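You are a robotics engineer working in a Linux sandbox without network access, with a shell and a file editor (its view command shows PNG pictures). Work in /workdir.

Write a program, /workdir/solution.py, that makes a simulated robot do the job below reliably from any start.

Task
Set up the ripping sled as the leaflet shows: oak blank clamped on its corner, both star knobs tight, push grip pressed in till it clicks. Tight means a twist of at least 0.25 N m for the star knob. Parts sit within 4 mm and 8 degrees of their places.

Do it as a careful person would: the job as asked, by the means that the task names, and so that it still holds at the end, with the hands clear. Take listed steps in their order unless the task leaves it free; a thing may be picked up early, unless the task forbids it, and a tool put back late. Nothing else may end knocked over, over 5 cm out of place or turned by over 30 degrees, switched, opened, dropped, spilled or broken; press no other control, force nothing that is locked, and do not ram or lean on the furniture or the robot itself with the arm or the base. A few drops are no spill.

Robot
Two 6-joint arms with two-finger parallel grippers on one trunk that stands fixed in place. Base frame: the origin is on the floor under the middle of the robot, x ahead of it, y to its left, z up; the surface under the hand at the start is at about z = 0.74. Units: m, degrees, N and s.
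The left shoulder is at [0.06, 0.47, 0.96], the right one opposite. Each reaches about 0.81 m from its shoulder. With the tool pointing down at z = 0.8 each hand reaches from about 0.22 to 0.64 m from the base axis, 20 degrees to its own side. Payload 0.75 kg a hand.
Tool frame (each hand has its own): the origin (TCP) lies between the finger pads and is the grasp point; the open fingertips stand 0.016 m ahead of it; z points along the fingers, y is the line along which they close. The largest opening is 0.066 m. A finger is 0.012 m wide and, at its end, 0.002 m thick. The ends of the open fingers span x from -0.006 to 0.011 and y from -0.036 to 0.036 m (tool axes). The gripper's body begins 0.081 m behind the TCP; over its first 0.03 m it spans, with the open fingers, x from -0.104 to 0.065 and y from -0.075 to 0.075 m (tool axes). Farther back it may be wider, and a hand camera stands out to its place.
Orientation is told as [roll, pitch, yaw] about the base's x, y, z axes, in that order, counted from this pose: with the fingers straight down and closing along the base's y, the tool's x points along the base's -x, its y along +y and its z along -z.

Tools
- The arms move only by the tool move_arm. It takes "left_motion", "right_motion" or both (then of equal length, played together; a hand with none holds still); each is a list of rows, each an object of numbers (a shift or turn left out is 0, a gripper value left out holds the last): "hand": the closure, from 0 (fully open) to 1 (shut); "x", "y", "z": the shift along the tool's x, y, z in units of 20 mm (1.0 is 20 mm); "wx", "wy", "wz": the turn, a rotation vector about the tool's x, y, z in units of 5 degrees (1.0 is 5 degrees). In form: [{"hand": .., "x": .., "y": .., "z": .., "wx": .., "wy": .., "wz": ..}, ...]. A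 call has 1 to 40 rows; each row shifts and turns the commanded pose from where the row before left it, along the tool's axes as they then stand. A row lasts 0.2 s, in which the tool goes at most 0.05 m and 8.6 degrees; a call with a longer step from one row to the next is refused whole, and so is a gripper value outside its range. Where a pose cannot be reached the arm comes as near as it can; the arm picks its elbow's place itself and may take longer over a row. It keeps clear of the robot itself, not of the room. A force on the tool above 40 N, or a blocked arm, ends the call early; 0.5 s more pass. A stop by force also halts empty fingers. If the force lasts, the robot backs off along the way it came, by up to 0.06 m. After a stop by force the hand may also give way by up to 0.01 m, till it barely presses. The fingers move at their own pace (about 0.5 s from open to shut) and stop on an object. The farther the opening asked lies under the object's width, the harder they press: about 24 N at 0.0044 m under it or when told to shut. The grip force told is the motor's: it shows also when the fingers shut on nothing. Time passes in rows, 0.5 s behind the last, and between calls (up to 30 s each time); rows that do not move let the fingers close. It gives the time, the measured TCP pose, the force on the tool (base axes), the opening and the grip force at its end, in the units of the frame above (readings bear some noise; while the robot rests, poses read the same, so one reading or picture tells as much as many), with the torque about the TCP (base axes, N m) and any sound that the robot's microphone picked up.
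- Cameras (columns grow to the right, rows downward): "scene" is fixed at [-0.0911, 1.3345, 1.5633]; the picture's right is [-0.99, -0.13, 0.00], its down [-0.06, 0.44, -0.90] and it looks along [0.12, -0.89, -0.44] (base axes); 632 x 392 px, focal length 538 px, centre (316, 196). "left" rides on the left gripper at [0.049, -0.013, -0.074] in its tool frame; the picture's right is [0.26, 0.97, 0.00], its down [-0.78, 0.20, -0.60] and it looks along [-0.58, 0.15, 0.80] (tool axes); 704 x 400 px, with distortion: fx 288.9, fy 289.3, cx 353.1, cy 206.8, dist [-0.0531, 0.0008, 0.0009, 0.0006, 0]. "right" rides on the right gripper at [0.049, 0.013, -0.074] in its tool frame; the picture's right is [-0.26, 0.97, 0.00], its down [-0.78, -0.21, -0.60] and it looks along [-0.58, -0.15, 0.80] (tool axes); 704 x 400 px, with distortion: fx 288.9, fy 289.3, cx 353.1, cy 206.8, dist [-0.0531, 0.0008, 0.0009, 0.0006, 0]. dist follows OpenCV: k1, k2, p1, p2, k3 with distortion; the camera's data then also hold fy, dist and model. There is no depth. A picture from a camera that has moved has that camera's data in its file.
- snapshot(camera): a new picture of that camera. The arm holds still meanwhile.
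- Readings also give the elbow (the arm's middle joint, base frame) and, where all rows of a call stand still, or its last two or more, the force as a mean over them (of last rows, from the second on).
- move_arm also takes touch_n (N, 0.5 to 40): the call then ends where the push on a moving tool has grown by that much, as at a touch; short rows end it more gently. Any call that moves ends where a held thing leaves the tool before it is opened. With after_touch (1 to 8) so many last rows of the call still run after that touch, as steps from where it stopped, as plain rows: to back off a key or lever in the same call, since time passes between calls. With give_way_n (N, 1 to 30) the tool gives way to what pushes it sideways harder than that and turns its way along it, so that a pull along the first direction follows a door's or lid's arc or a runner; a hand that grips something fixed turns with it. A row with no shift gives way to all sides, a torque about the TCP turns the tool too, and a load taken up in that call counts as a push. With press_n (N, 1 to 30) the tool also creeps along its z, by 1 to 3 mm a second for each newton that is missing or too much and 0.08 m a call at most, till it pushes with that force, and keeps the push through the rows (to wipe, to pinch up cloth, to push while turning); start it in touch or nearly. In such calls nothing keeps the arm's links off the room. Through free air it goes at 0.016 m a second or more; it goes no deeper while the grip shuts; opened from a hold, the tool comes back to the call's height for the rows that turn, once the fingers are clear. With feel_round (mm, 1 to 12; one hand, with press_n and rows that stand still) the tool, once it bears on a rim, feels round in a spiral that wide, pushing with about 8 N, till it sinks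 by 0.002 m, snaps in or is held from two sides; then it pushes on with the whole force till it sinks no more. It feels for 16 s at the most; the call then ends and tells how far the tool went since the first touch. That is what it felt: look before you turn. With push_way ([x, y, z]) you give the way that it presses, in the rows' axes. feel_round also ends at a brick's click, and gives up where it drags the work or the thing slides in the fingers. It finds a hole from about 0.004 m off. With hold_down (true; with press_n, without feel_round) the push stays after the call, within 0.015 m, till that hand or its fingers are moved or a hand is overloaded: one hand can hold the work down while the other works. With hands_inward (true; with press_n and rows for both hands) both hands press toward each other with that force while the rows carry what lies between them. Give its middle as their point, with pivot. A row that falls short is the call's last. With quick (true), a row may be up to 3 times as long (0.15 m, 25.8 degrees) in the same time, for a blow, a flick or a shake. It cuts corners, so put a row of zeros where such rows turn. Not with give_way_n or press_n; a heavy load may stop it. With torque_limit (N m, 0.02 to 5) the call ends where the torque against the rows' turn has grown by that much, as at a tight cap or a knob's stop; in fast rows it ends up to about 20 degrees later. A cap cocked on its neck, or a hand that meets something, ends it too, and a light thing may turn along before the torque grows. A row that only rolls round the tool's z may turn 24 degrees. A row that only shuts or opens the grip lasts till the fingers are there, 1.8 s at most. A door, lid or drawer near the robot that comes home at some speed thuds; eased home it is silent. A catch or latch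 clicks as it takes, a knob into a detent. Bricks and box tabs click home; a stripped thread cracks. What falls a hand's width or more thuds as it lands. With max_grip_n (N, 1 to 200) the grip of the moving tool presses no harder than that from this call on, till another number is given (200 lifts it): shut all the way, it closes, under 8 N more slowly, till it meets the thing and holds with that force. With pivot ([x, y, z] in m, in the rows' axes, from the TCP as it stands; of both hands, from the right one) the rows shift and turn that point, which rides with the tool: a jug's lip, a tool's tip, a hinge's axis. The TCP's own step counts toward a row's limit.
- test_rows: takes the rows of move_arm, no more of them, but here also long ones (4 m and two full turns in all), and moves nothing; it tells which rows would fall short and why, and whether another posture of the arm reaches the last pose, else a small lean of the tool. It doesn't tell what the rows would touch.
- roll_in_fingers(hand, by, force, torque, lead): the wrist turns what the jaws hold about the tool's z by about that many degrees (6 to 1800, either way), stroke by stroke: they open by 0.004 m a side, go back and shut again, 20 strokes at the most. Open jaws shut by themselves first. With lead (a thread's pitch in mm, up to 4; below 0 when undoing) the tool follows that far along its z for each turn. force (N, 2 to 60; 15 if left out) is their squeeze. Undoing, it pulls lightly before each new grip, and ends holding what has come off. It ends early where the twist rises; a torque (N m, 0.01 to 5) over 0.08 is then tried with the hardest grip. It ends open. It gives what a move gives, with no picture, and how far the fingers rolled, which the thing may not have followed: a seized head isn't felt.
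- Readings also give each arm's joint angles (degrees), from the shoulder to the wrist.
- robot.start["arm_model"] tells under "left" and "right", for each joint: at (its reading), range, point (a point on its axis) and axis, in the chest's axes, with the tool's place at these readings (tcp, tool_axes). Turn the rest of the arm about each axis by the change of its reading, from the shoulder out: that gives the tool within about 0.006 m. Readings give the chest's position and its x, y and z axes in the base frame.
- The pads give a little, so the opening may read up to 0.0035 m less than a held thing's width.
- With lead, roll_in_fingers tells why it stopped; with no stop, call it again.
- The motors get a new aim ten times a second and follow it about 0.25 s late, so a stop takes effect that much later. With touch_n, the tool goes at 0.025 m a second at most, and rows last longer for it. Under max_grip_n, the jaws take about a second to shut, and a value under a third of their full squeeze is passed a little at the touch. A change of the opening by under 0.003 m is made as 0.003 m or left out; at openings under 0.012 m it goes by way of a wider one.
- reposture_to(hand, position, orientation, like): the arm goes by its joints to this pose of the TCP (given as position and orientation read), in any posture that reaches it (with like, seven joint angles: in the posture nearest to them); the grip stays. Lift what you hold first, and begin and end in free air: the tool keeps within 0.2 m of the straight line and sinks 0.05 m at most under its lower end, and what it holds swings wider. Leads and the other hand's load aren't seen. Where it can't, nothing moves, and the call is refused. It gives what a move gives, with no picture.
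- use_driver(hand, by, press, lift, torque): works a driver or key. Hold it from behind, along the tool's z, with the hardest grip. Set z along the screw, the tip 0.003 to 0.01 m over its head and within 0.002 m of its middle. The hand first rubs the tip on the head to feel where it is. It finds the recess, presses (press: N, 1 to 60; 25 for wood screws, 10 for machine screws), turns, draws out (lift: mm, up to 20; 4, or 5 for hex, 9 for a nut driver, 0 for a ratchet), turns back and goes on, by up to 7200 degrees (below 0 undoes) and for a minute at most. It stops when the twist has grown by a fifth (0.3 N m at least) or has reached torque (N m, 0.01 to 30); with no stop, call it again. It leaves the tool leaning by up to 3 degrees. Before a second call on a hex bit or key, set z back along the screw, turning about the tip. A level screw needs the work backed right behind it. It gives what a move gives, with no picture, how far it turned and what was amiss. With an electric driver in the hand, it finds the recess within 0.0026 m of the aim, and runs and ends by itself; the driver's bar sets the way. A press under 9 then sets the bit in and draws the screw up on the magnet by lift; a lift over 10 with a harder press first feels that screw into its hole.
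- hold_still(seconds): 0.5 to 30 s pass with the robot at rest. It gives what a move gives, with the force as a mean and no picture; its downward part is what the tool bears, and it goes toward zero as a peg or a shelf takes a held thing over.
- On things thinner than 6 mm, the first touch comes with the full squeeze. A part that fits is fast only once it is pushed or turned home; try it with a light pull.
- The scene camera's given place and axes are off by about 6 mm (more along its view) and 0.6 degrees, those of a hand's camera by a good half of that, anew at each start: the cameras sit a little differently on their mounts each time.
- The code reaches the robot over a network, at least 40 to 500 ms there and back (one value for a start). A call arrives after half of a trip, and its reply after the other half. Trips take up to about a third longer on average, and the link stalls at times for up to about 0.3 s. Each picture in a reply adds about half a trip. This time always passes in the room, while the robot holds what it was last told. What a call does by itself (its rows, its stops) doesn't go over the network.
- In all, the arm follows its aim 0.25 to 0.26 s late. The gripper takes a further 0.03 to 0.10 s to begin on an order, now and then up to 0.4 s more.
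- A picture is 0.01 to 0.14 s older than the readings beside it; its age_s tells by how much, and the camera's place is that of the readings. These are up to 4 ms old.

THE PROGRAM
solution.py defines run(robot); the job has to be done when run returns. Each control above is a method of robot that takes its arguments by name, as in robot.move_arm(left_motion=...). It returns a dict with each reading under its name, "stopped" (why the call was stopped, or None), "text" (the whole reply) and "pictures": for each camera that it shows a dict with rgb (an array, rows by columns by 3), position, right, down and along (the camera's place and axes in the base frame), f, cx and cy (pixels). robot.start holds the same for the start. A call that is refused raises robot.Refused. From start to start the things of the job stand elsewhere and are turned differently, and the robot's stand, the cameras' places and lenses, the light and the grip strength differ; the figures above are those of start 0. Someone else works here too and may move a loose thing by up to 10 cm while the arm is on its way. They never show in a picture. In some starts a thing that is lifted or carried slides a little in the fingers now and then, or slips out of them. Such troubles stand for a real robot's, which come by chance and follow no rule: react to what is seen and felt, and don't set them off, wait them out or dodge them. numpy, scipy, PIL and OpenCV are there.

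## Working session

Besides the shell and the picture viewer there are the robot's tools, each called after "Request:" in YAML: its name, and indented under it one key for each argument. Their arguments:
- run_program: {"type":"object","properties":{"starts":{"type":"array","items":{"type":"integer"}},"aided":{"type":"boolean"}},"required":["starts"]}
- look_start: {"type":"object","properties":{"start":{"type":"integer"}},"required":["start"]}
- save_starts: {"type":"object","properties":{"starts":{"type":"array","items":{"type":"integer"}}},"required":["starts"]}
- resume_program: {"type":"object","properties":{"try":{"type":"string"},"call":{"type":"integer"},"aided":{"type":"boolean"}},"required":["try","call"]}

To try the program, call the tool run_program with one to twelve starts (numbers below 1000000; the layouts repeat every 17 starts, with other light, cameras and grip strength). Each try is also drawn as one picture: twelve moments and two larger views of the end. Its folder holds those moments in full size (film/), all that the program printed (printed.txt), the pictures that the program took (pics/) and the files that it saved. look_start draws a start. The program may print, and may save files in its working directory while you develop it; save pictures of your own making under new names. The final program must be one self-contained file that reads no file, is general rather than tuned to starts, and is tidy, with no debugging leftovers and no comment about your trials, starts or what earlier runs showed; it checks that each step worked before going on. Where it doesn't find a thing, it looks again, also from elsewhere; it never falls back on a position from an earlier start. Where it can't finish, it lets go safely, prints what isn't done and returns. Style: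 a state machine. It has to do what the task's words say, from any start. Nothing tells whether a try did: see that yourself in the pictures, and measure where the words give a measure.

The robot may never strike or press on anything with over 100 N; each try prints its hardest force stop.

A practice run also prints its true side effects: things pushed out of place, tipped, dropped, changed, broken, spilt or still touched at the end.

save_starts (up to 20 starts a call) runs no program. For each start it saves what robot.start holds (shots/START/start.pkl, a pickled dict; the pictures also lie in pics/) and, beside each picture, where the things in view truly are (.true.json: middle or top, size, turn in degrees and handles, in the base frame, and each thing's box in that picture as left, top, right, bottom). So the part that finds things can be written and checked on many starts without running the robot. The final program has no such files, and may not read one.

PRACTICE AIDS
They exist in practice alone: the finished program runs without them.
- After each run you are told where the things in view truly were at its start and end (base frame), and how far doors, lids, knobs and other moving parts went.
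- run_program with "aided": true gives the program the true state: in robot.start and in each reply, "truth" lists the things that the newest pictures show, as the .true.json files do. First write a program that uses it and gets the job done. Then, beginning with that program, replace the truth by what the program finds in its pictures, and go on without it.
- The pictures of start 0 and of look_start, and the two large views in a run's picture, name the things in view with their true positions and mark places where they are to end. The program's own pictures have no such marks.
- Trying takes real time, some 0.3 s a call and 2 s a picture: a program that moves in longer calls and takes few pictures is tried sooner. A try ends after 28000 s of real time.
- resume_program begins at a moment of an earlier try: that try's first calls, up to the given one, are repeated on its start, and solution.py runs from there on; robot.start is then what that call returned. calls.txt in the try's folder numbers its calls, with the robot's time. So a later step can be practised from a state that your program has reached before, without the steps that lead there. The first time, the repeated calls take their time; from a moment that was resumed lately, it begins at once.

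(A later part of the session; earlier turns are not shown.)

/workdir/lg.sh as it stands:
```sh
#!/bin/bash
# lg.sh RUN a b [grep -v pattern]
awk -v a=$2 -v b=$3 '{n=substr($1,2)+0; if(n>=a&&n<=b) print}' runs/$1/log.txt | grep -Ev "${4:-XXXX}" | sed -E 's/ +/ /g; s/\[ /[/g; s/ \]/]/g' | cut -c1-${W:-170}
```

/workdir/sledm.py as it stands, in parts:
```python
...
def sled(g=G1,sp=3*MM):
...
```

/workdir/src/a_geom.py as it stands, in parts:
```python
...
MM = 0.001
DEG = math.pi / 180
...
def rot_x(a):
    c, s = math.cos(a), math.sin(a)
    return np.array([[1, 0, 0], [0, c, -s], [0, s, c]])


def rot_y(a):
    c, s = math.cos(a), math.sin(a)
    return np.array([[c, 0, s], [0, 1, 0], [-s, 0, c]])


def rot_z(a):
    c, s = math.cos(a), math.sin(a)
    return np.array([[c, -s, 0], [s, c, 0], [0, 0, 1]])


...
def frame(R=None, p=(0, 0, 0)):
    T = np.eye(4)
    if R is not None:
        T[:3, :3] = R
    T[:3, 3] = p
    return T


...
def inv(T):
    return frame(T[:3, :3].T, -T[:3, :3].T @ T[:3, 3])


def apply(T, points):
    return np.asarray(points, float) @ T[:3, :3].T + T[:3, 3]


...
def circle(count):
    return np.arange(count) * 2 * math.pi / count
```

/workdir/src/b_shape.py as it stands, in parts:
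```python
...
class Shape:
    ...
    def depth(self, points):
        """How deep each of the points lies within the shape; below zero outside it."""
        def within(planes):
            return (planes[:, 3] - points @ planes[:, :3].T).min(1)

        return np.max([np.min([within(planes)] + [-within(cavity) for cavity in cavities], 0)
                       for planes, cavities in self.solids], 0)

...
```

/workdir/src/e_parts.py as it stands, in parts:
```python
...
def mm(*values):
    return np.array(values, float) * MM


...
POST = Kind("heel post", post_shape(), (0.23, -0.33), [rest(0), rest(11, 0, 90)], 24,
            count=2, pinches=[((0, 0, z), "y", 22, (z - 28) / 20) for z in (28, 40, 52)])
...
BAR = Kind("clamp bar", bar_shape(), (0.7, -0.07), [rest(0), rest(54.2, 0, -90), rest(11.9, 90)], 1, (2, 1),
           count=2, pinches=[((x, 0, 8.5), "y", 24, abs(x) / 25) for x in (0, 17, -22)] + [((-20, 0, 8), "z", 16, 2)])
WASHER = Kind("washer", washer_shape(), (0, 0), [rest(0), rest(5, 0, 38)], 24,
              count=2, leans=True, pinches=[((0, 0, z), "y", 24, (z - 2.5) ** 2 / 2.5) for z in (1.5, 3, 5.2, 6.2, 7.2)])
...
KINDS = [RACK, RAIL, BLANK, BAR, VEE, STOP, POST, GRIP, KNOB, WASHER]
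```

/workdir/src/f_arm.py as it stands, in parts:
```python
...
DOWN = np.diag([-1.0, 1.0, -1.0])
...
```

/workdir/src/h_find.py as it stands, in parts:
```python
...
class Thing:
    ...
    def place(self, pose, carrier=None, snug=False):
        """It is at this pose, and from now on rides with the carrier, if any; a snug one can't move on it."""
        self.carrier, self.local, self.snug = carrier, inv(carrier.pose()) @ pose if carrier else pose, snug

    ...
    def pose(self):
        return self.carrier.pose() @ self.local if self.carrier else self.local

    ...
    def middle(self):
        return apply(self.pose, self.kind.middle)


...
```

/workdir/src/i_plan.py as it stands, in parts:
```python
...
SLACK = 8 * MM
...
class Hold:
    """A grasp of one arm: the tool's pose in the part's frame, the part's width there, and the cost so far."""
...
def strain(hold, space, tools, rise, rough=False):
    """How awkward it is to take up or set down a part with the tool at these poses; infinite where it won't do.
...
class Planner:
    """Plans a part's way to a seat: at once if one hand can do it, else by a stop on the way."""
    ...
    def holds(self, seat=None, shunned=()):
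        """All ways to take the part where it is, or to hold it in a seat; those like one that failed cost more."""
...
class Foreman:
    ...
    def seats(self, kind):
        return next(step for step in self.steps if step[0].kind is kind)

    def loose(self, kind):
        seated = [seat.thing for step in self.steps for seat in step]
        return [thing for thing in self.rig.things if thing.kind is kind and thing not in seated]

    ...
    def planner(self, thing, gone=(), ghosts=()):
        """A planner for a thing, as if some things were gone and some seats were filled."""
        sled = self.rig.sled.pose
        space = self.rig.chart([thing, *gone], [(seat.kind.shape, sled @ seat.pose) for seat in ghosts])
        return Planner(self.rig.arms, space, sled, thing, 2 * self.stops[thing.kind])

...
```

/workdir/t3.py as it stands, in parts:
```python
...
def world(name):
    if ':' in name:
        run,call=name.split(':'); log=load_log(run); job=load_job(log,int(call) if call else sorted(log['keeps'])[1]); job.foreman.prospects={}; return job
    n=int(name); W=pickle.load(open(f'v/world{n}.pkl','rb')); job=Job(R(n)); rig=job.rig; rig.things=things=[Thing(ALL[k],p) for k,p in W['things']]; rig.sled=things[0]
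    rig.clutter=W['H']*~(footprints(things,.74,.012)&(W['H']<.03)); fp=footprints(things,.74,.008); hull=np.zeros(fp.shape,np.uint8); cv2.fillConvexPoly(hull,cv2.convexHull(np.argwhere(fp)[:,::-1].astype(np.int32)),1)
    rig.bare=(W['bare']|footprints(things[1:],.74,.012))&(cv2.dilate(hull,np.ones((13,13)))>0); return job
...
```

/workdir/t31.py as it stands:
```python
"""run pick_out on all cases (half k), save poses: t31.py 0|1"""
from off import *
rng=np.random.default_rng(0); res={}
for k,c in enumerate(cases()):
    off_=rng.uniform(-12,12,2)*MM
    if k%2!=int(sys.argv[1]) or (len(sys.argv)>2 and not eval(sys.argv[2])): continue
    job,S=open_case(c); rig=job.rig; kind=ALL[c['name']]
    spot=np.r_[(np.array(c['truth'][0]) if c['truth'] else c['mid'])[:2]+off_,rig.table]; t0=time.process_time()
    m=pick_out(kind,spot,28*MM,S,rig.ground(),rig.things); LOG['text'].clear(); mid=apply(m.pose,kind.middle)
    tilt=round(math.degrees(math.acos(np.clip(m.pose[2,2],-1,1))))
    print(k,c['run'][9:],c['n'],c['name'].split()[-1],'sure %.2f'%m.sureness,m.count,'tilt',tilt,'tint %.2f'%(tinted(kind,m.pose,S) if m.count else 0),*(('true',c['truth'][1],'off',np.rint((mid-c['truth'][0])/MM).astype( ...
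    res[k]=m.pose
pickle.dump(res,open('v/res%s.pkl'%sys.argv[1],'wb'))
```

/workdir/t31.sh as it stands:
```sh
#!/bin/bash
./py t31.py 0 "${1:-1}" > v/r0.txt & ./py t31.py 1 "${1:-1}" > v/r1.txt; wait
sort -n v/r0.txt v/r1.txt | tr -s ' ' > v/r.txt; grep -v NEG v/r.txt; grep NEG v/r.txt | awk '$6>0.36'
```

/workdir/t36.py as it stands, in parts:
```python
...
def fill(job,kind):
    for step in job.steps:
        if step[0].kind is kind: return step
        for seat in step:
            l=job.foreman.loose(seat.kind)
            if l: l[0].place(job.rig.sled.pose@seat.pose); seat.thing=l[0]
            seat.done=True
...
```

```bash
cd /workdir && (./t31.sh "c['name'] in ('clamp bar','end stop')" > v/o3.txt 2>&1 &); W=150 ./lg.sh 026_start136 55 100 | grep -E "found|next|suspect|examined|CHOOSE" | head -40; W=170 ./lg.sh 026_start139 205 330 "lower|orbit|askew|sled 0|behold"
```

```text
[60] found rack 0.71 0.70 [471.1 -308.5 748.4] lying 0
[60] next rack 0.45 0.39 [599.7 589.3 747.6]
[60] found washer rail 0.59 0.56 [298.1 -309.3 744.8] lying 0
[60] next washer rail 0.41 0.38 [753.4 404.2 743.3]
[60] found blank 0.78 0.74 [324.5 -55.1 754.5] lying 0
[60] next blank 0.29 0.28 [768.9 -129.5 753.1]
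[60] found clamp bar 0.73 0.72 [596.8 108.3 746.7] lying 0
[60] found clamp bar 0.70 0.68 [584.7 212. 747.2] lying 0
[60] found vee block 0.74 0.71 [401.9 209.9 754.5] lying 0
[60] found vee block 0.75 0.71 [348.9 306.6 754.7] lying 0
[60] next vee block 0.33 0.33 [352.1 -301.4 755.5]
[60] found end stop 0.78 0.74 [302.6 393.8 765.6] lying 0
[60] found end stop 0.66 0.62 [265.9 107.4 765.9] lying 0
[60] next end stop 0.45 0.42 [674.2 448.9 766.]
[60] found heel post 0.63 0.59 [545.4 -239.6 776.] lying 0
[60] found push grip 0.63 0.61 [362.3 -302.4 754.] lying 0
[60] next push grip 0.34 0.32 [596.2 383.8 750.7]
[60] found washer 0.79 0.77 [270.2 -309.5 753.2] lying 0
[60] found washer 0.75 0.70 [326.2 -309.2 753.3] lying 0
[60] suspect 0.65220094 [303.7 -371.3 776.2] lying 0
[60] suspect 0.4617747 [249.2 -545.1 753.2] lying 1
[60] suspect 0.35700452 [785.9 -48.1 750.3] lying 1
[67] examined 0.6551177 0.67 [302.8 -370.3 776.2] lying 0 up [0. 0. 1.]
[67] suspect 0.6367483 [606.2 -152.2 749.9] lying 0
[67] suspect 0.6357667 [491.8 -234.9 751.1] lying 0
[67] suspect 0.41266212 [613.9 456.3 753.5] lying 3
[67] suspect 0.3582304 [785.2 67.8 755.4] lying 2
[67] suspect 0.4003937 [614. 385.6 753.9] lying 3
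[67] suspect 0.37650445 [609.3 522.8 753.8] lying 0
[74] examined 0.51363224 0.56 [606.2 -151.7 752.] lying 0 up [0. -0. 1.]
[81] examined 0.60008496 0.64 [491.8 -234.9 751.8] lying 0 up [0. -0. 1.]
[81] CHOOSE t 222
[206] settled [-1.3 1.5 -0.4 0.3 0.4 0.2] 8
[207] entered [0.2 -1. -1.1]
[210] felt: None
[211] felt [2.4 -2.7 13.]
[214] NOT IN [1.2 -3.1 12.5] [-0.7 -0.2 -0.8]
[216] CARRY t 388
[218] INSERT t 389
[229] settled [-0.6 1.1 -2.1 0.2 0.4 -0.] 8
[230] entered [-1.1 1.1 -5.1]
[233] IN [0.1 0.4 -1.1] [0.3 0.4 -0.4]
[236] CHECK t 410
[239] SEATED? end stop 0.65 139 [1. 0.3 -0. 0.2 0. -2.1] free 0.76 [0.9 1. 3.4 0.2 1. -0.1]
[239] TICK t 412
[239] DONE end stop
[239] CHOOSE t 412
[239] PLAN end stop [380. 113.4 765.3] right tilt 36 > 36 pad [0. 0. 26.] cost 2.57 to [509.2 -202.2 746.4]
[239] FETCH t 412
[243] locate end stop 0.90 0.79 141 [0.3 0.7 -0.1 -0. -0.1 -1.2]
[246] locate end stop 0.83 0.76 324 [-0.1 -0.1 -0.4 0.2 0. -0.6]
[247] settled [0.3 0.7 0.3 0.1 -0.2 -0.1] 0
[248] grip 14.90 of 16.00 tool moved [-0.2 0.5 0.4 0.1 -0.1 -0.1]
[249] CARRY t 436
[251] INSERT t 440
[261] settled [0.1 0. -0.2 0.1 0. -0.] 8
[262] entered [0.5 -0. 0.1]
[265] felt: stopped in row 3 (right hand): it sank and bears again, or is held from two sides; the commanded pose is now t
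[266] felt [-5.3 -2. 5.1]
[269] IN [-4. -0.3 4.7] [-0.7 10.3 0.1]
[272] CHECK t 473
[275] SEATED? end stop 0.50 157 [-0.1 0.6 0. -0.1 0.2 -1.9] free 0.71 [-0.7 -0.6 7. -2. 10.2 -0.3]
[279] SEATED? end stop 0.41 466 [0.6 0.8 0. 0. 0.3 -0.8] free 0.70 [-0.5 -1.1 5.7 -2.1 10.5 -0.4]
[279] TROUBLE the end stop isn't in its seat 
[279] RECOVER t 487
[281] CHOOSE t 489
[281] PLAN end stop [505.2 -203.1 777.5] right tilt 5 > 6 pad [0. 0. 26.] cost 0.06 to [509.4 -203.2 746.4]
[281] FETCH t 489
[284] locate end stop 0.82 0.72 112 [0.2 -0.7 -1.1 -0.6 -0.5 0.1]
[287] locate end stop 0.66 0.60 253 [0.1 0.8 0.3 1.1 -0.2 0.7]
[289] settled [-0.2 -0.6 0.7 -0.1 0.2 0.1] 1
[290] grip 14.90 of 16.00 tool moved [-0.1 0.2 0.6 0. -0.1 0.1]
[291] CARRY t 504
[293] INSERT t 510
[304] settled [-1.4 1.2 -0.5 0.1 0.2 0.] 8
[305] entered [0.7 -3.1 -1.1]
[308] felt: None
[309] felt [0.8 0.8 11.9]
[312] NOT IN [1.1 1.2 11.9] [-1.2 -3. -0.3]
[314] CARRY t 550
[316] INSERT t 551
[322] settled [-0.2 0.2 -0.6 -0.3 0.1 0.] 4
[323] entered [0.1 -1. -1.9]
[327] IN [-0.8 0.1 0.4] [0. 0.4 0.2]
[330] CHECK t 568
```

```bash
cd /workdir && cat v/o3.txt; cat > t44.py <<'E'
"""map of holds for a kind dropped round the sled: t44.py world kind"""
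from t36 import *
import i_plan
def pokes(rig,sp,t):
    top=np.r_[t.middle[:2],apply(t.pose,t.kind.cloud)[:,2].max()]; tips=mm((-1.3,0,16),(8.4,0,16)); bestc=-9
    for arm in rig.arms:
        T=[]
        for yaw,tilt,lean in itertools.product(circle(24),np.arange(-48,49,8)*DEG,(-16*DEG,0,16*DEG)):
            R=rot_z(yaw)@rot_y(tilt)@rot_x(lean)@DOWN; p=tips[(tips@R[2]).argmin()] if tilt else tips.mean(0)
            T.append(frame(R,top+[0,0,.001]-R@p))
        h=Hold(arm,t.kind,np.eye(4),-SLACK,0); h.widest=True
        if strain(h,sp,np.array(T),.04).min()<np.inf: return True
    return False
name,kn=sys.argv[1:3]; job=world(name); rig=job.rig; F=job.foreman; kind=[k for k in KINDS if kn in k.name and k.pinches][0]; step=fill(job,kind); t=F.loose(kind)[0]
print(name,kn,rig.sled.pose[:3,3]); S=rig.sled.pose; way=kind.rests[0]
rig.things=[o for o in rig.things if o is t or o is rig.sled or any(s.thing is o for st in job.steps for s in st)]
seated=lambda k:[s.thing for s in F.seats(k) if s.thing]
P0=F.planner(t); P1=F.planner(t,seated(BAR)+seated(WASHER)); P2=F.planner(t,seated(BAR)+seated(WASHER)+seated(POST)); Planner.skewed=lambda s:[]
for x in range(-95,131,15):
    txt='%4d '%x
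    for y in range(-150,151,15):
        on=abs(x)<64; P=frame(None,(*apply(S,mm(x,y,0))[:2],rig.table+.021*on))@way; pts=apply(P,kind.cloud)
        if not all(o.kind.shape.depth(apply(inv(o.pose),pts)).max()<.5*MM and kind.shape.depth(apply(inv(P)@o.pose,o.kind.cloud)).max()<0 for o in rig.things if o is not t): txt+='  '; continue
        t.place(P)
        if P0.holds(): txt+=' .'; continue
        a='p' if pokes(rig,P0.space,t) else ' '
        txt+=a+('b' if P1.holds() else 'B' if P2.holds() else 'X')
    print(txt,flush=True)
E
timeout 550 ./py t44.py 2 washer
```

```text
2 washer [ 0.4 -0.1  0.8]
 -95  . . . . . . . . . . . . . . . . . . . . .
 -80  .pX . . . . . .pX X X X X X X X X XpXpX .
 -65  . X X X X X X X X X X X X X X X X X X X X
 -50        X         X X X X X         X      
 -35        X         X X X X X         X      
 -20        X         X X X X X         X      
  -5      .pB         X X X X X         XpX    
  10    . . .pb     X XpX .pX X X    pXpX . .  
  25    . . . .     B B       B B     . . . .  
  40    . . .       b B       B b       . . .  
  55                                           
  70 pXpXpXpXpX XpXpXpXpXpXpX X X X X X X X XpX
  85  . . . . . . . X b .pb .pX X X X X X X X X
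 100  . . . . . . . . . . . . .pBpXpXpXpXpb . .
 115  . . . . . . . . . . . . . . . . . . . . .
 130  . . . . . . . . . . . . . . . . . . . . .
```

```bash
cd /workdir && cat v/o3.txt; sed -i 's/P2=F.planner(t,seated(BAR)+seated(WASHER)+seated(POST))/P2=F.planner(t,seated(BAR)+seated(WASHER)+seated(BLANK)); P3=F.planner(t,seated(BAR)+seated(WASHER)+seated(BLANK)+seated(POST)+seated(VEE)+seated(STOP))/; s/else .X.)$/else "A" if P3.holds() else "q" if pokes(rig,P3.space,t) else "X")/; s/range(-95,131,15)/(-95,-80,-55,-35,-20,-5,10,25,40,55,80,95,110,125)/; s/range(-150,151,15)/range(-140,141,20)/' t44.py; (timeout 560 ./py t44.py 5 knob > v/o1.txt 2>&1 &); timeout 560 ./py t44.py 5 washer; cat v/o1.txt
```

```text
0 0 175 stop sure 0.76 549 tilt 90 tint 0.96 true 90 off [-5 4 0] cpu 2
1 0 220 stop sure 0.75 507 tilt 91 tint 0.99 true 90 off [-3 3 0] cpu 2
2 0 303 stop sure 0.69 453 tilt 58 tint 0.91 true 58 off [-5 3 -2] cpu 14
3 0 310 stop sure 0.67 450 tilt 122 tint 0.92 true 58 off [-5 2 -2] cpu 15
39 1 247 stop sure 0.83 507 tilt 0 tint 0.89 true 0 off [4 4 0] cpu 2
50 3 247 stop sure 0.83 430 tilt 90 tint 0.97 true 90 off [-2 2 -2] cpu 2
53 3 387 stop sure 0.83 521 tilt 91 tint 0.95 true 90 off [-3 1 -1] cpu 2
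64 3 1008 bar sure 0.76 844 tilt 1 tint 0.87 true 178 off [-3 1 -1] cpu 2
65 3 1039 bar sure 0.80 826 tilt 1 tint 0.87 true 180 off [-2 1 -1] cpu 2
77 5 277 stop sure 0.78 455 tilt 0 tint 0.89 true 0 off [ 2 -2 -2] cpu 2
79 5 545 bar sure 0.82 781 tilt 0 tint 0.89 true 0 off [ 2 -5 -1] cpu 3
108 6 330 stop sure 0.60 507 tilt 89 tint 0.98 true 90 off [ 2 -7 -1] cpu 12
109 6 337 stop sure 0.72 507 tilt 91 tint 0.99 true 90 off [ 2 -7 -1] cpu 2
110 6 367 stop sure 0.73 521 tilt 90 tint 0.94 true 90 off [ 2 -7 -1] cpu 2
111 6 629 bar sure 0.75 891 tilt 0 tint 0.96 true 0 off [ 2 -6 -1] cpu 3
112 6 658 bar sure 0.78 853 tilt 1 tint 0.95 true 0 off [ 2 -6 -1] cpu 2
5 0 333 stop sure 0.41 479 tilt 2 tint 0.90 NEG [605 521 763] cpu 7
5 washer [ 0.5 -0.1  0.8]
 -95  . . . . . . . . . . . . . . .
 -80  X X X X X X X X X X X X X Xpq
 -55                               
 -35              B B B            
 -20              B B B            
  -5   pbpB     A B B B A     ApB  
  10    . .     ApB .pB A    pA .  
  25    . .     A A   A A     . .  
  40    . .     A       A     . .  
  55                               
  80  XpqpApApq X X q X X X X X X X
  95  . . . .pApqpq q q X Xpqpqpqpb
 110  . . . . . .pb q q X Xpbpbpb .
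 125  . . . . . . b A X X X X . . .
5 knob [ 0.5 -0.1  0.8]
 -95  . . . . . . . . . . . . . . .
 -80                               
 -55                               
 -35                               
 -20                               
  -5                               
  10  . .pB    pBpB  pBpB    pBpB .
  25  . . .     .       .     . . .
  40  . . .     .       .     . . .
  55  . . .     .      pb     . . .
  80                               
  95  . . . . .pApApb qpqpqpqpA . .
 110  . . . . .pb .pb q qpqpA . . .
 125  . . . . . . .pbpA q q . . . .
```

```bash
cd /workdir && ls && wc -l src/*.py && cat build.py
```

```text
armfit.py
base.py
build.py
cal13.py
col.py
dev.py
e1.py
e2.py
e3.py
ed.py
fingerfit.py
fitlib.py
jl.py
lay.py
lg.sh
lint.py
mkres.py
mont.py
off.py
old_h_plan.py
old_src10
old_src11
old_src4
old_src5
old_src6
old_src7
old_src8
old_src9
partfit.py
pics
py
runs
shots
show.py
sk.sh
sledfit.py
sledm.py
solution.py
src
start0
t1.py
t10.py
t11.py
t12.py
t13.py
t14.py
t15.py
t16.py
t17.py
t18.py
t19.py
t2.py
t20.py
t21.py
t22.py
t23.py
t24.py
t25.py
t26.py
t27.py
t28.py
t29.py
t3.py
t30.py
t31.py
t31.sh
t32.py
t33.py
t34.py
t35.py
t36.py
t37.py
t38.py
t39.py
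t4.py
t40.py
t41.py
t42.py
t43.py
t44.py
t5.py
t6.py
t7.py
t8.py
t9.py
tfind.py
v
vis.py
x1.py
x2.py
x3.py
x4.py
x6.py
x7.py
x8.py
xlib.py
   106 src/a_geom.py
   139 src/b_shape.py
   176 src/c_view.py
    55 src/d_hand.py
   180 src/e_parts.py
   369 src/f_arm.py
   115 src/g_space.py
   310 src/h_find.py
   354 src/i_plan.py
   429 src/j_rig.py
   286 src/k_hands.py
   280 src/l_job.py
    42 src/z_dev.py
  2841 total
"""python build.py [final] [lastletter extra.py ...]: lines ending in #dev are dropped from the final build"""
import sys,glob,re
args=sys.argv[1:]; final=bool(args) and args[0]=='final'; args=args[final:]
out=[]
files=sorted(glob.glob('/workdir/src/[a-z]_*.py'))
if args: files=[f for f in files if f.split('/')[-1][0]<=args[0]]+args[1:]
for f in files:
    s=open(f).read(); s=re.sub(r'^from [a-z]_\w+ import \*\n+','',s)
    if final: s='\n'.join(l for l in s.split('\n') if not l.rstrip().endswith('#dev'))
    out.append(s.strip('\n'))
open('/workdir/solution.py','w').write('\n\n\n'.join(out)+'\n')
```

```bash
cd /workdir && cat src/i_plan.py
```

```text
from h_find import *


# ---------------------------------------------------------------- grasps and plans

SLACK = 8 * MM
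PITCH = 1.25 * MM
GAZE = unit([-0.55, 0, 1])
CORNERS = np.vstack([skin(spans, 1000) for spans in GRIPPER_BOXES]) * MM


class Seat:
    """A part's place on the sled, the part in it, if any, and whether all is done there.

    depth: how far down the part goes into it; ease: the height at which the hand lets go; sweep: through how many
    of the part's equal turns the hand has to turn it after that.
    """

    def __init__(self, kind, x, y, z, depth, ease=2, sweep=0, roll=0):
        self.kind, self.depth, self.ease, self.sweep = kind, depth * MM, ease * MM, sweep
        self.pose = frame(rot_y(roll * DEG), mm(x, y, z))
        self.thing, self.done, self.turned, self.stroke, self.tight = None, False, 0.0, None, False

    @property
    def height(self):
        """How far a knob still has to be screwed down."""
        return self.ease - PITCH * self.turned / (2 * math.pi)


class Hold:
    """A grasp of one arm: the tool's pose in the part's frame, the part's width there, and the cost so far."""

    def __init__(self, arm, kind, grasp, width, cost):
        self.arm, self.kind, self.grasp, self.width, self.cost = arm, kind, grasp, width, cost
        self.shut, self.least = grasp, width
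        self.widest = np.abs(apply(inv(grasp), kind.cloud)[:, 1]).max() < width / 2 + 2 * MM or kind is BAR

    def way_out(self, tools):
        """The way that the open hand leaves the part: straight up where the part lets it, else along the fingers."""
        return np.where(self.widest & (np.abs(tools[..., 2:3, 1]) < 0.3), UP, -tools[..., :3, 2])


def span(points):
    """The least opening at which the fingers keep clear of points in the tool's frame; infinite if the palm doesn't."""
    x, y, z = points.T / MM
    x0, x1, flare = (np.interp(-z, -FINGER_SECTIONS[:, 0], column) for column in FINGER_SECTIONS[:, 1:4].T)
    return 2 * MM * (np.abs(y) - flare)[(z < 16) & (x > x0) & (x < x1)].max(initial=0) if z.min() > -60 else np.inf


@functools.lru_cache(None)
def grasps(kind):
    """The grasps all round each of the kind's pinches, with their widths and demerits."""
    found, points = [], kind.shape.cloud(32)
    for point, axis, width, demerit in kind.pinches:
        across = {"x": rot_z(90 * DEG), "y": np.eye(3), "z": rot_x(90 * DEG)}[axis]
        for flip, angle in itertools.product(circle(2), circle(60)):
            R = across @ rot_y(angle) @ DOWN @ rot_z(flip)
            grasp = frame(R, mm(*point) - R @ PAD)
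            cloud = apply(inv(grasp), points)
            if (0 < span(cloud) <= (width + 1.6) * MM
                    and all(np.abs(kind.alike @ grasp - other).max((1, 2)).min() > 5e-4 for other, _, _ in found)):
                found.append((grasp, width * MM, demerit))
    return found


def poise(hold, table, tools):
    """How awkward the tool's tilt is at these poses; infinite where it is too flat, or meets the table or the platform."""
    tips = np.vstack(on_fingers(FINGER_SKIN[FINGER_SKIN[:, 2] == 16], hold.width + SLACK))
    ahead, high = (tools[:, k, :3] @ CORNERS.T + tools[:, k, 3:] for k in (0, 2))
    low = np.minimum((tools[:, 2, :3] @ tips.T).min(1) + tools[:, 2, 3], high.min(1) - BODY_MARGIN)
    fine = (tools[:, 2, 2] < -0.42) & (low > table + 0.8 * MM) & ((ahead > PLATFORM[0]) | (high > PLATFORM[1])).all(1)
    tilt = np.arccos(-tools[:, 2, 2].clip(-1, 1))
    return np.where(fine, (tilt / (32 * DEG)) ** 2 + np.maximum(0.8 + tools[:, 2, :3] @ GAZE, 0), np.inf)


def strain(hold, space, tools, rise, rough=False):
    """How awkward it is to take up or set down a part with the tool at these poses; infinite where it won't do.

    The part goes straight up or down by rise. A rough reckoning doesn't heed what stands on the table.
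    """
    flat = tools.reshape(-1, 4, 4)
    cost, poised = np.full(len(flat), np.inf), poise(hold, space.table, flat)
    at = np.flatnonzero(poised < np.inf)
    if not len(at):
        return cost.reshape(tools.shape[:-2])
    ways = np.repeat(flat[at][None], 3, 0)
    ways[1, :, :3, 3] += 0.035 * hold.way_out(flat[at])
    ways[2, :, 2, 3] += rise
    q, spare = hold.arm.joints(ways)
    spare, room = spare.min(0), hold.arm.room(q).min(0)
    ok = (spare > 5 * MM) & (room > 10 * DEG) & (np.ptp(q, axis=0).max(-1) < 1)
    at, ways = at[ok], ways[:, ok]
    cost[at] = poised[at] + 4 * np.maximum(1 - spare[ok] / 0.025, 0) ** 2 + 3 * np.maximum(1 - room[ok] / (28 * DEG), 0) ** 2
    if len(at) and not rough:
        steps = [ways[0] + share * (ways[k] - ways[0]) for k, share in ((0, 0), (1, 0.3), (1, 0.7), (2, 0.3), (2, 1))]
        clear = space.gripper(np.array(steps), hold.width + SLACK).min(0)
        between = space.clear(ways[0], np.vstack(on_fingers(FINGER_SKIN[FINGER_SKIN[:, 2] < 0], max(hold.least - SLACK, 0))))
        cost[at] += np.where((clear > 0.7 * MM) & (between > 0), 5 * np.maximum(1 - clear / (7 * MM), 0) ** 2, np.inf)
    return cost.reshape(tools.shape[:-2])


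def throughout(costs, count):
    """For each entry along the last axis, the worst of it and the next so many, going round."""
    return np.max([np.roll(costs, -k, -1) for k in range(count + 1)], 0)


class Plan:
    """A part, its hold, the pose at which to let go of it, the seat there if any, and the cost of the whole way."""

    def __init__(self, thing=None, hold=None, target=None, seat=None, cost=np.inf):
        self.thing, self.hold, self.target, self.seat, self.cost = thing, hold, target, seat, cost


def cheapest(plans):
    return min(plans, key=lambda plan: plan.cost, default=Plan())


class Planner:
    """Plans a part's way to a seat: at once if one hand can do it, else by a stop on the way."""

    LIFT = 0.045

    def __init__(self, arms, space, sled, thing, toll=0):
        self.arms, self.space, self.sled, self.thing, self.kind, self.toll = arms, space, sled, thing, thing.kind, toll

    def reach(self, hold, poses, seat=None, rough=False):
        """For each pose of the part: the hold's cost with the strain there, and the best of the equal turns."""
        turns = self.kind.as_good[::-1]
        costs = strain(hold, self.space, poses[:, None] @ turns @ hold.shut,
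                       seat.depth - seat.ease + 0.02 if seat else self.LIFT, rough)
        costs = throughout(costs, seat.sweep if seat else 0)
        return hold.cost + costs.min(1), turns[costs.argmin(1)]

    def over(self, seat):
        return shift(z=seat.ease) @ self.sled @ seat.pose

    def holds(self, seat=None, shunned=()):
        """All ways to take the part where it is, or to hold it in a seat; those like one that failed cost more."""
        pose, found = self.over(seat) if seat else self.thing.pose, []
        for arm in self.arms:
            for grasp, width, demerit in grasps(self.kind):
                (cost,), (turn,) = self.reach(Hold(arm, self.kind, grasp, width, demerit), pose[None], seat)
                if cost < np.inf:
                    found.append(Hold(arm, self.kind, turn @ grasp, width, cost))
        if not found and not seat:
            found = self.skewed()
        for hold, failed in itertools.product(found, shunned):
            hold.cost += 2.0 * (norm(gap(pose @ hold.grasp, failed) / [1, 1, 1, 30, 30, 30]) < 0.012)
        return sorted(found, key=lambda hold: hold.cost)

    def skewed(self):
        """Ways to take a part that is hard to reach: short of its middle, or askew so that the fingers turn it as they shut."""
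        pose, options = self.thing.pose, []
        swept = np.vstack([apply(shift(z=-z) @ pose, self.kind.cloud[::2]) for z in mm(0, 6, 12, 24)])
        yaws, leans, backs, rises = np.array(list(itertools.product(
            np.radians(range(-48, 49, 8)), np.radians([-9, 0, 9]), mm(0, 5, 10, 14), mm(0, 3.5)))).T
        turns = np.array([frame(rot_z(yaw) @ rot_x(lean)) for yaw, lean in zip(yaws, leans)])
        for grasp, width, demerit in grasps(self.kind):
            tools, costs = pose @ self.kind.alike @ grasp, demerit + 6 * abs(yaws) + 12 * abs(leans) + 400 * (backs + rises)
            for tool in tools[(tools[:, 2, 2] < -0.5) & (np.abs(tools[:, 2, 1]) < 0.13)]:
                pad = frame(rot_z(heading(tool[:3, 1]) - 90 * DEG), apply(tool, PAD))
                shut = np.repeat(tool[None], len(backs), 0)
                shut[:, :3, 3] -= backs[:, None] * tool[:3, 2] * [1, 1, 0] - rises[:, None] * UP
                askew = pad @ turns @ inv(pad) @ shut
                for arm in self.arms:
                    rough = costs + strain(Hold(arm, self.kind, grasp, width, 0), self.space, askew, self.LIFT, True)
                    options += [(rough[k], costs[k], arm, askew[k], shut[k], width) for k in np.flatnonzero(rough < np.inf)]
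        found = []
        for _, cost, arm, askew, shut, width in sorted(options, key=lambda option: option[0])[:3000]:
            wide = max(span(apply(inv(askew), swept)), width) if len(found) < 24 else np.inf
            if wide < OPEN - SLACK and span(apply(shift(z=2 * MM) @ inv(shut) @ pose, self.kind.cloud)) > 0.8 * width:
                hold = Hold(arm, self.kind, inv(pose) @ askew, wide, cost)
                hold.widest, hold.shut, hold.least = True, inv(pose) @ shut, width
                hold.cost += strain(hold, self.space, askew, self.LIFT)
                found += [hold] if hold.cost < np.inf else []
        return found

    def direct(self, holds, seat):
        best = Plan()
        for hold in holds:
            if hold.cost < best.cost:
                (cost,), (turn,) = self.reach(hold, self.over(seat)[None], seat)
                if cost < best.cost:
                    best = Plan(self.thing, hold, self.sled @ seat.pose @ turn, seat, cost)
        return best

    def stops(self, way):
        """The poses in which the part could be set down this way on free spots of the table, and their demerits."""
        cells = tuple(np.argwhere(self.space.open[::10, ::10] > 0.016).T * 10)
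        spots = np.array([shift(x, y, self.space.table) for x, y in zip(Space.X[cells], Space.Y[cells])]).reshape(-1, 1, 4, 4)
        upright = abs(way[2, 2]) > 0.99
        yaws = [0] if upright and len(self.kind.as_good) >= 24 else circle(24)[:24 // (self.kind.turns if upright else 1)]
        turned = np.array([frame(rot_z(yaw)) @ shift(*-apply(way, self.kind.middle)[:2]) @ way for yaw in yaws])
        poses = (spots @ turned).reshape(-1, 4, 4)
        room = self.space.room(poses, self.kind.cloud[::9])
        return poses[room > 10 * MM], 3 * np.maximum(1 - room[room > 10 * MM] / 0.035, 0)

    def fitness(self, hold, way):
        """A hold's cost together with its least awkwardness when the part lies this way."""
        poses = shift(x=0.5, z=self.space.table) @ way @ self.kind.as_good
        return hold.cost + poise(hold, self.space.table, poses @ hold.shut).min()

    def fittest(self, holds, way):
        """The holds that best suit the part when it lies this way."""
        costs = np.array([self.fitness(hold, way) for hold in holds])
        return [holds[k] for k in np.argsort(costs)[:24] if costs[k] < np.inf]

    def righting(self):
        """The holds with which the part could go on to a further stop, in its usual rest."""
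        holds = [Hold(arm, self.kind, *grasp) for arm in self.arms for grasp in grasps(self.kind)]
        for hold in holds:
            hold.cost = 14 + self.fitness(hold, self.kind.rests[0])
        return holds

    def detour(self, poses, number):
        """A guess at what is left to do from poses of this rest that no hand can take the part to its seat from."""
        return 25 + 20 * number + 40 * np.max([np.linalg.norm(poses[..., :3, 3] - arm.shoulder, axis=-1) for arm in self.arms], 0)

    def by_stop(self, holds, ends, number):
        """The best way by a stop in one of the part's rests; failing that, a stop that eases the way."""
        way, pose = self.kind.rests[number], self.thing.pose
        holds, ends, (poses, demerits) = self.fittest(holds, way), self.fittest(ends, way), self.stops(way)
        if not holds or not len(poses):
            return Plan()
        ends += self.fittest(self.righting(), way) if number else []
        demerits += 2 + 2 * number + (4 if self.kind in (POST, WASHER) else 0)
        detour = self.detour(poses, number)
        if self.thing.carrier not in self.arms:
            detour[detour > self.detour(pose, self.kind.lying(pose)) - 2] = np.inf

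        def costs(chosen, rough):
            down = [self.reach(hold, poses[chosen], rough=rough) for hold in holds]
            onward = [self.reach(hold, poses[chosen], rough=rough)[0] for hold in ends]
            return np.array([cost for cost, _ in down]) + np.min(onward + [detour[chosen]], 0) + demerits[chosen], down

        order, best = np.argsort(costs(np.arange(len(poses)), True)[0].min(0)), Plan()
        for chosen in (order[:30], order[30:200:5], order[200:2000:50]):
            if len(chosen) and best.cost > 15:
                total, down = costs(chosen, False)
                h, k = np.unravel_index(total.argmin(), total.shape)
                best = cheapest([best, Plan(self.thing, holds[h], poses[chosen[k]] @ down[h][1][k], None, total[h, k])])
        return best

    def indirect(self, holds, seat):
        """The best way by a stop on the table."""
        ends, best = self.holds(seat), Plan()
        for number in range(1 if self.kind is WASHER else len(self.kind.rests)):
            if best.cost > 4 + 2 * number:
                best = cheapest([best, self.by_stop(holds, ends, number)])
        return best

    def way(self, holds, seat):
        """The best way; one by a stop has to be better by the toll."""
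        plan = self.direct(holds, seat)
        other = Plan() if plan.cost < 7 + self.toll else self.indirect(holds, seat)
        return other if other.cost + self.toll < plan.cost else plan

    def stroke(self, seat):
        """The hold with which to start the best clockwise stroke round a knob in its seat, and the stroke's angle."""
        pose, turns = self.sled @ seat.pose, np.array([frame(rot_z(-a)) for a in circle(36)])
        strokes = []
        for arm in self.arms:
            for grasp, width, _ in grasps(self.kind):
                costs = strain(Hold(arm, self.kind, grasp, width, 0), self.space, pose @ turns @ grasp, 0.02)
                for count in (4, 6, 9, 12, 15, 18, 24):
                    worst = throughout(costs, count) + 40 / count
                    strokes.append((Hold(arm, self.kind, turns[worst.argmin()] @ grasp, width, worst.min()), count * 10 * DEG))
        return min(strokes, key=lambda stroke: stroke[0].cost)


class Foreman:
    """Settles which part is moved next, and where to."""

    def __init__(self, rig, steps):
        self.rig, self.steps = rig, steps
        self.shunned, self.prospects, self.stops = [], {}, collections.Counter()

    def seats(self, kind):
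        return next(step for step in self.steps if step[0].kind is kind)

    def loose(self, kind):
        seated = [seat.thing for step in self.steps for seat in step]
        return [thing for thing in self.rig.things if thing.kind is kind and thing not in seated]

    def astray(self, thing):
        """Whether a loose part lies on the sled."""
        return (np.abs(apply(inv(self.rig.sled.pose), thing.middle)[:2]) < mm(65, 150)).all()

    def planner(self, thing, gone=(), ghosts=()):
        """A planner for a thing, as if some things were gone and some seats were filled."""
        sled = self.rig.sled.pose
        space = self.rig.chart([thing, *gone], [(seat.kind.shape, sled @ seat.pose) for seat in ghosts])
        return Planner(self.rig.arms, space, sled, thing, 2 * self.stops[thing.kind])

    def before(self, step):
        return [seat for earlier in self.steps[:self.steps.index(step)] for seat in earlier if not seat.thing]

    def rescue(self):
        """A plan to move a later part now, or what is in its way, if the parts before it would put it out of reach."""
        for step in self.steps:
            ghosts = self.before(step)
            for thing in self.loose(step[0].kind) if ghosts else ():
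                fresh = thing not in self.prospects
                if fresh:
                    gone = [other for seat in ghosts for other in self.loose(seat.kind)]
                    holds = self.planner(thing, gone, ghosts + step[:2 * len(step) - 2]).holds()
                    self.prospects[thing] = holds[0].cost if holds and not self.astray(thing) else np.inf
                prospect, plan = self.prospects[thing], Plan()
                holds = self.planner(thing).holds(shunned=self.shunned) if prospect > 8 else []
                if holds and holds[0].cost < max(prospect - 3, 2 * prospect - 13):
                    planner = self.planner(thing, ghosts=ghosts)
                    plan = cheapest(planner.indirect(holds, seat) for seat in step)
                elif fresh and prospect == np.inf:
                    plan = self.unblock([thing]) or plan
                if plan.cost < 20 + prospect:
                    say("rescue", thing.kind.name, float(prospect), float(plan.cost))  #dev
                    del self.prospects[thing]
                    self.prospects.pop(plan.thing, None)
                    return plan
        return None

    def deliver(self, seats):
        """The plan that best gets a loose part on its way to one of these seats, with an eye to its twin."""
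        plans = {}
        for thing in self.loose(seats[0].kind):
            planner = self.planner(thing)
            holds = planner.holds(shunned=self.shunned)
            plans.update({(thing, seat): (planner, holds, planner.direct(holds, seat)) for seat in seats})

        def cost(pair):
            rest = sum(min(plans[other][2].cost, 12) for other in plans if not set(other) & set(pair))
            far = norm(pair[0].middle - apply(self.rig.sled.pose, pair[1].pose[:3, 3]))
            return min(plans[pair][2].cost, 12) + 0.99 * rest + 0.01 * far - 24 * self.astray(pair[0])

        for thing, seat in sorted(plans, key=cost):
            planner, holds, _ = plans[thing, seat]
            plan = planner.way(holds, seat)
            if plan.hold:
                return plan
        return None

    def unblock(self, things):
        """A plan to move another part that keeps the hands from one of these."""
        for thing in [thing for thing in things if not self.planner(thing).holds()]:
            neighbours = [(other, step) for step in self.steps for other in self.loose(step[0].kind) if other is not thing]
            for other, step in sorted(neighbours, key=lambda pair: norm(pair[0].middle - thing.middle))[:5]:
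                holds = self.planner(thing, [other]).holds()
                if holds:
                    hand = [(box_shape(200, 200, 3), shift(*(thing.pose @ holds[0].grasp)[:2, 3], self.rig.table))]
                    planner = Planner(self.rig.arms, self.rig.chart([other], hand), self.rig.sled.pose, other)
                    plan = planner.indirect(self.planner(other).holds(shunned=self.shunned), step[0])
                    if plan.hold:
                        return plan
        return None
```

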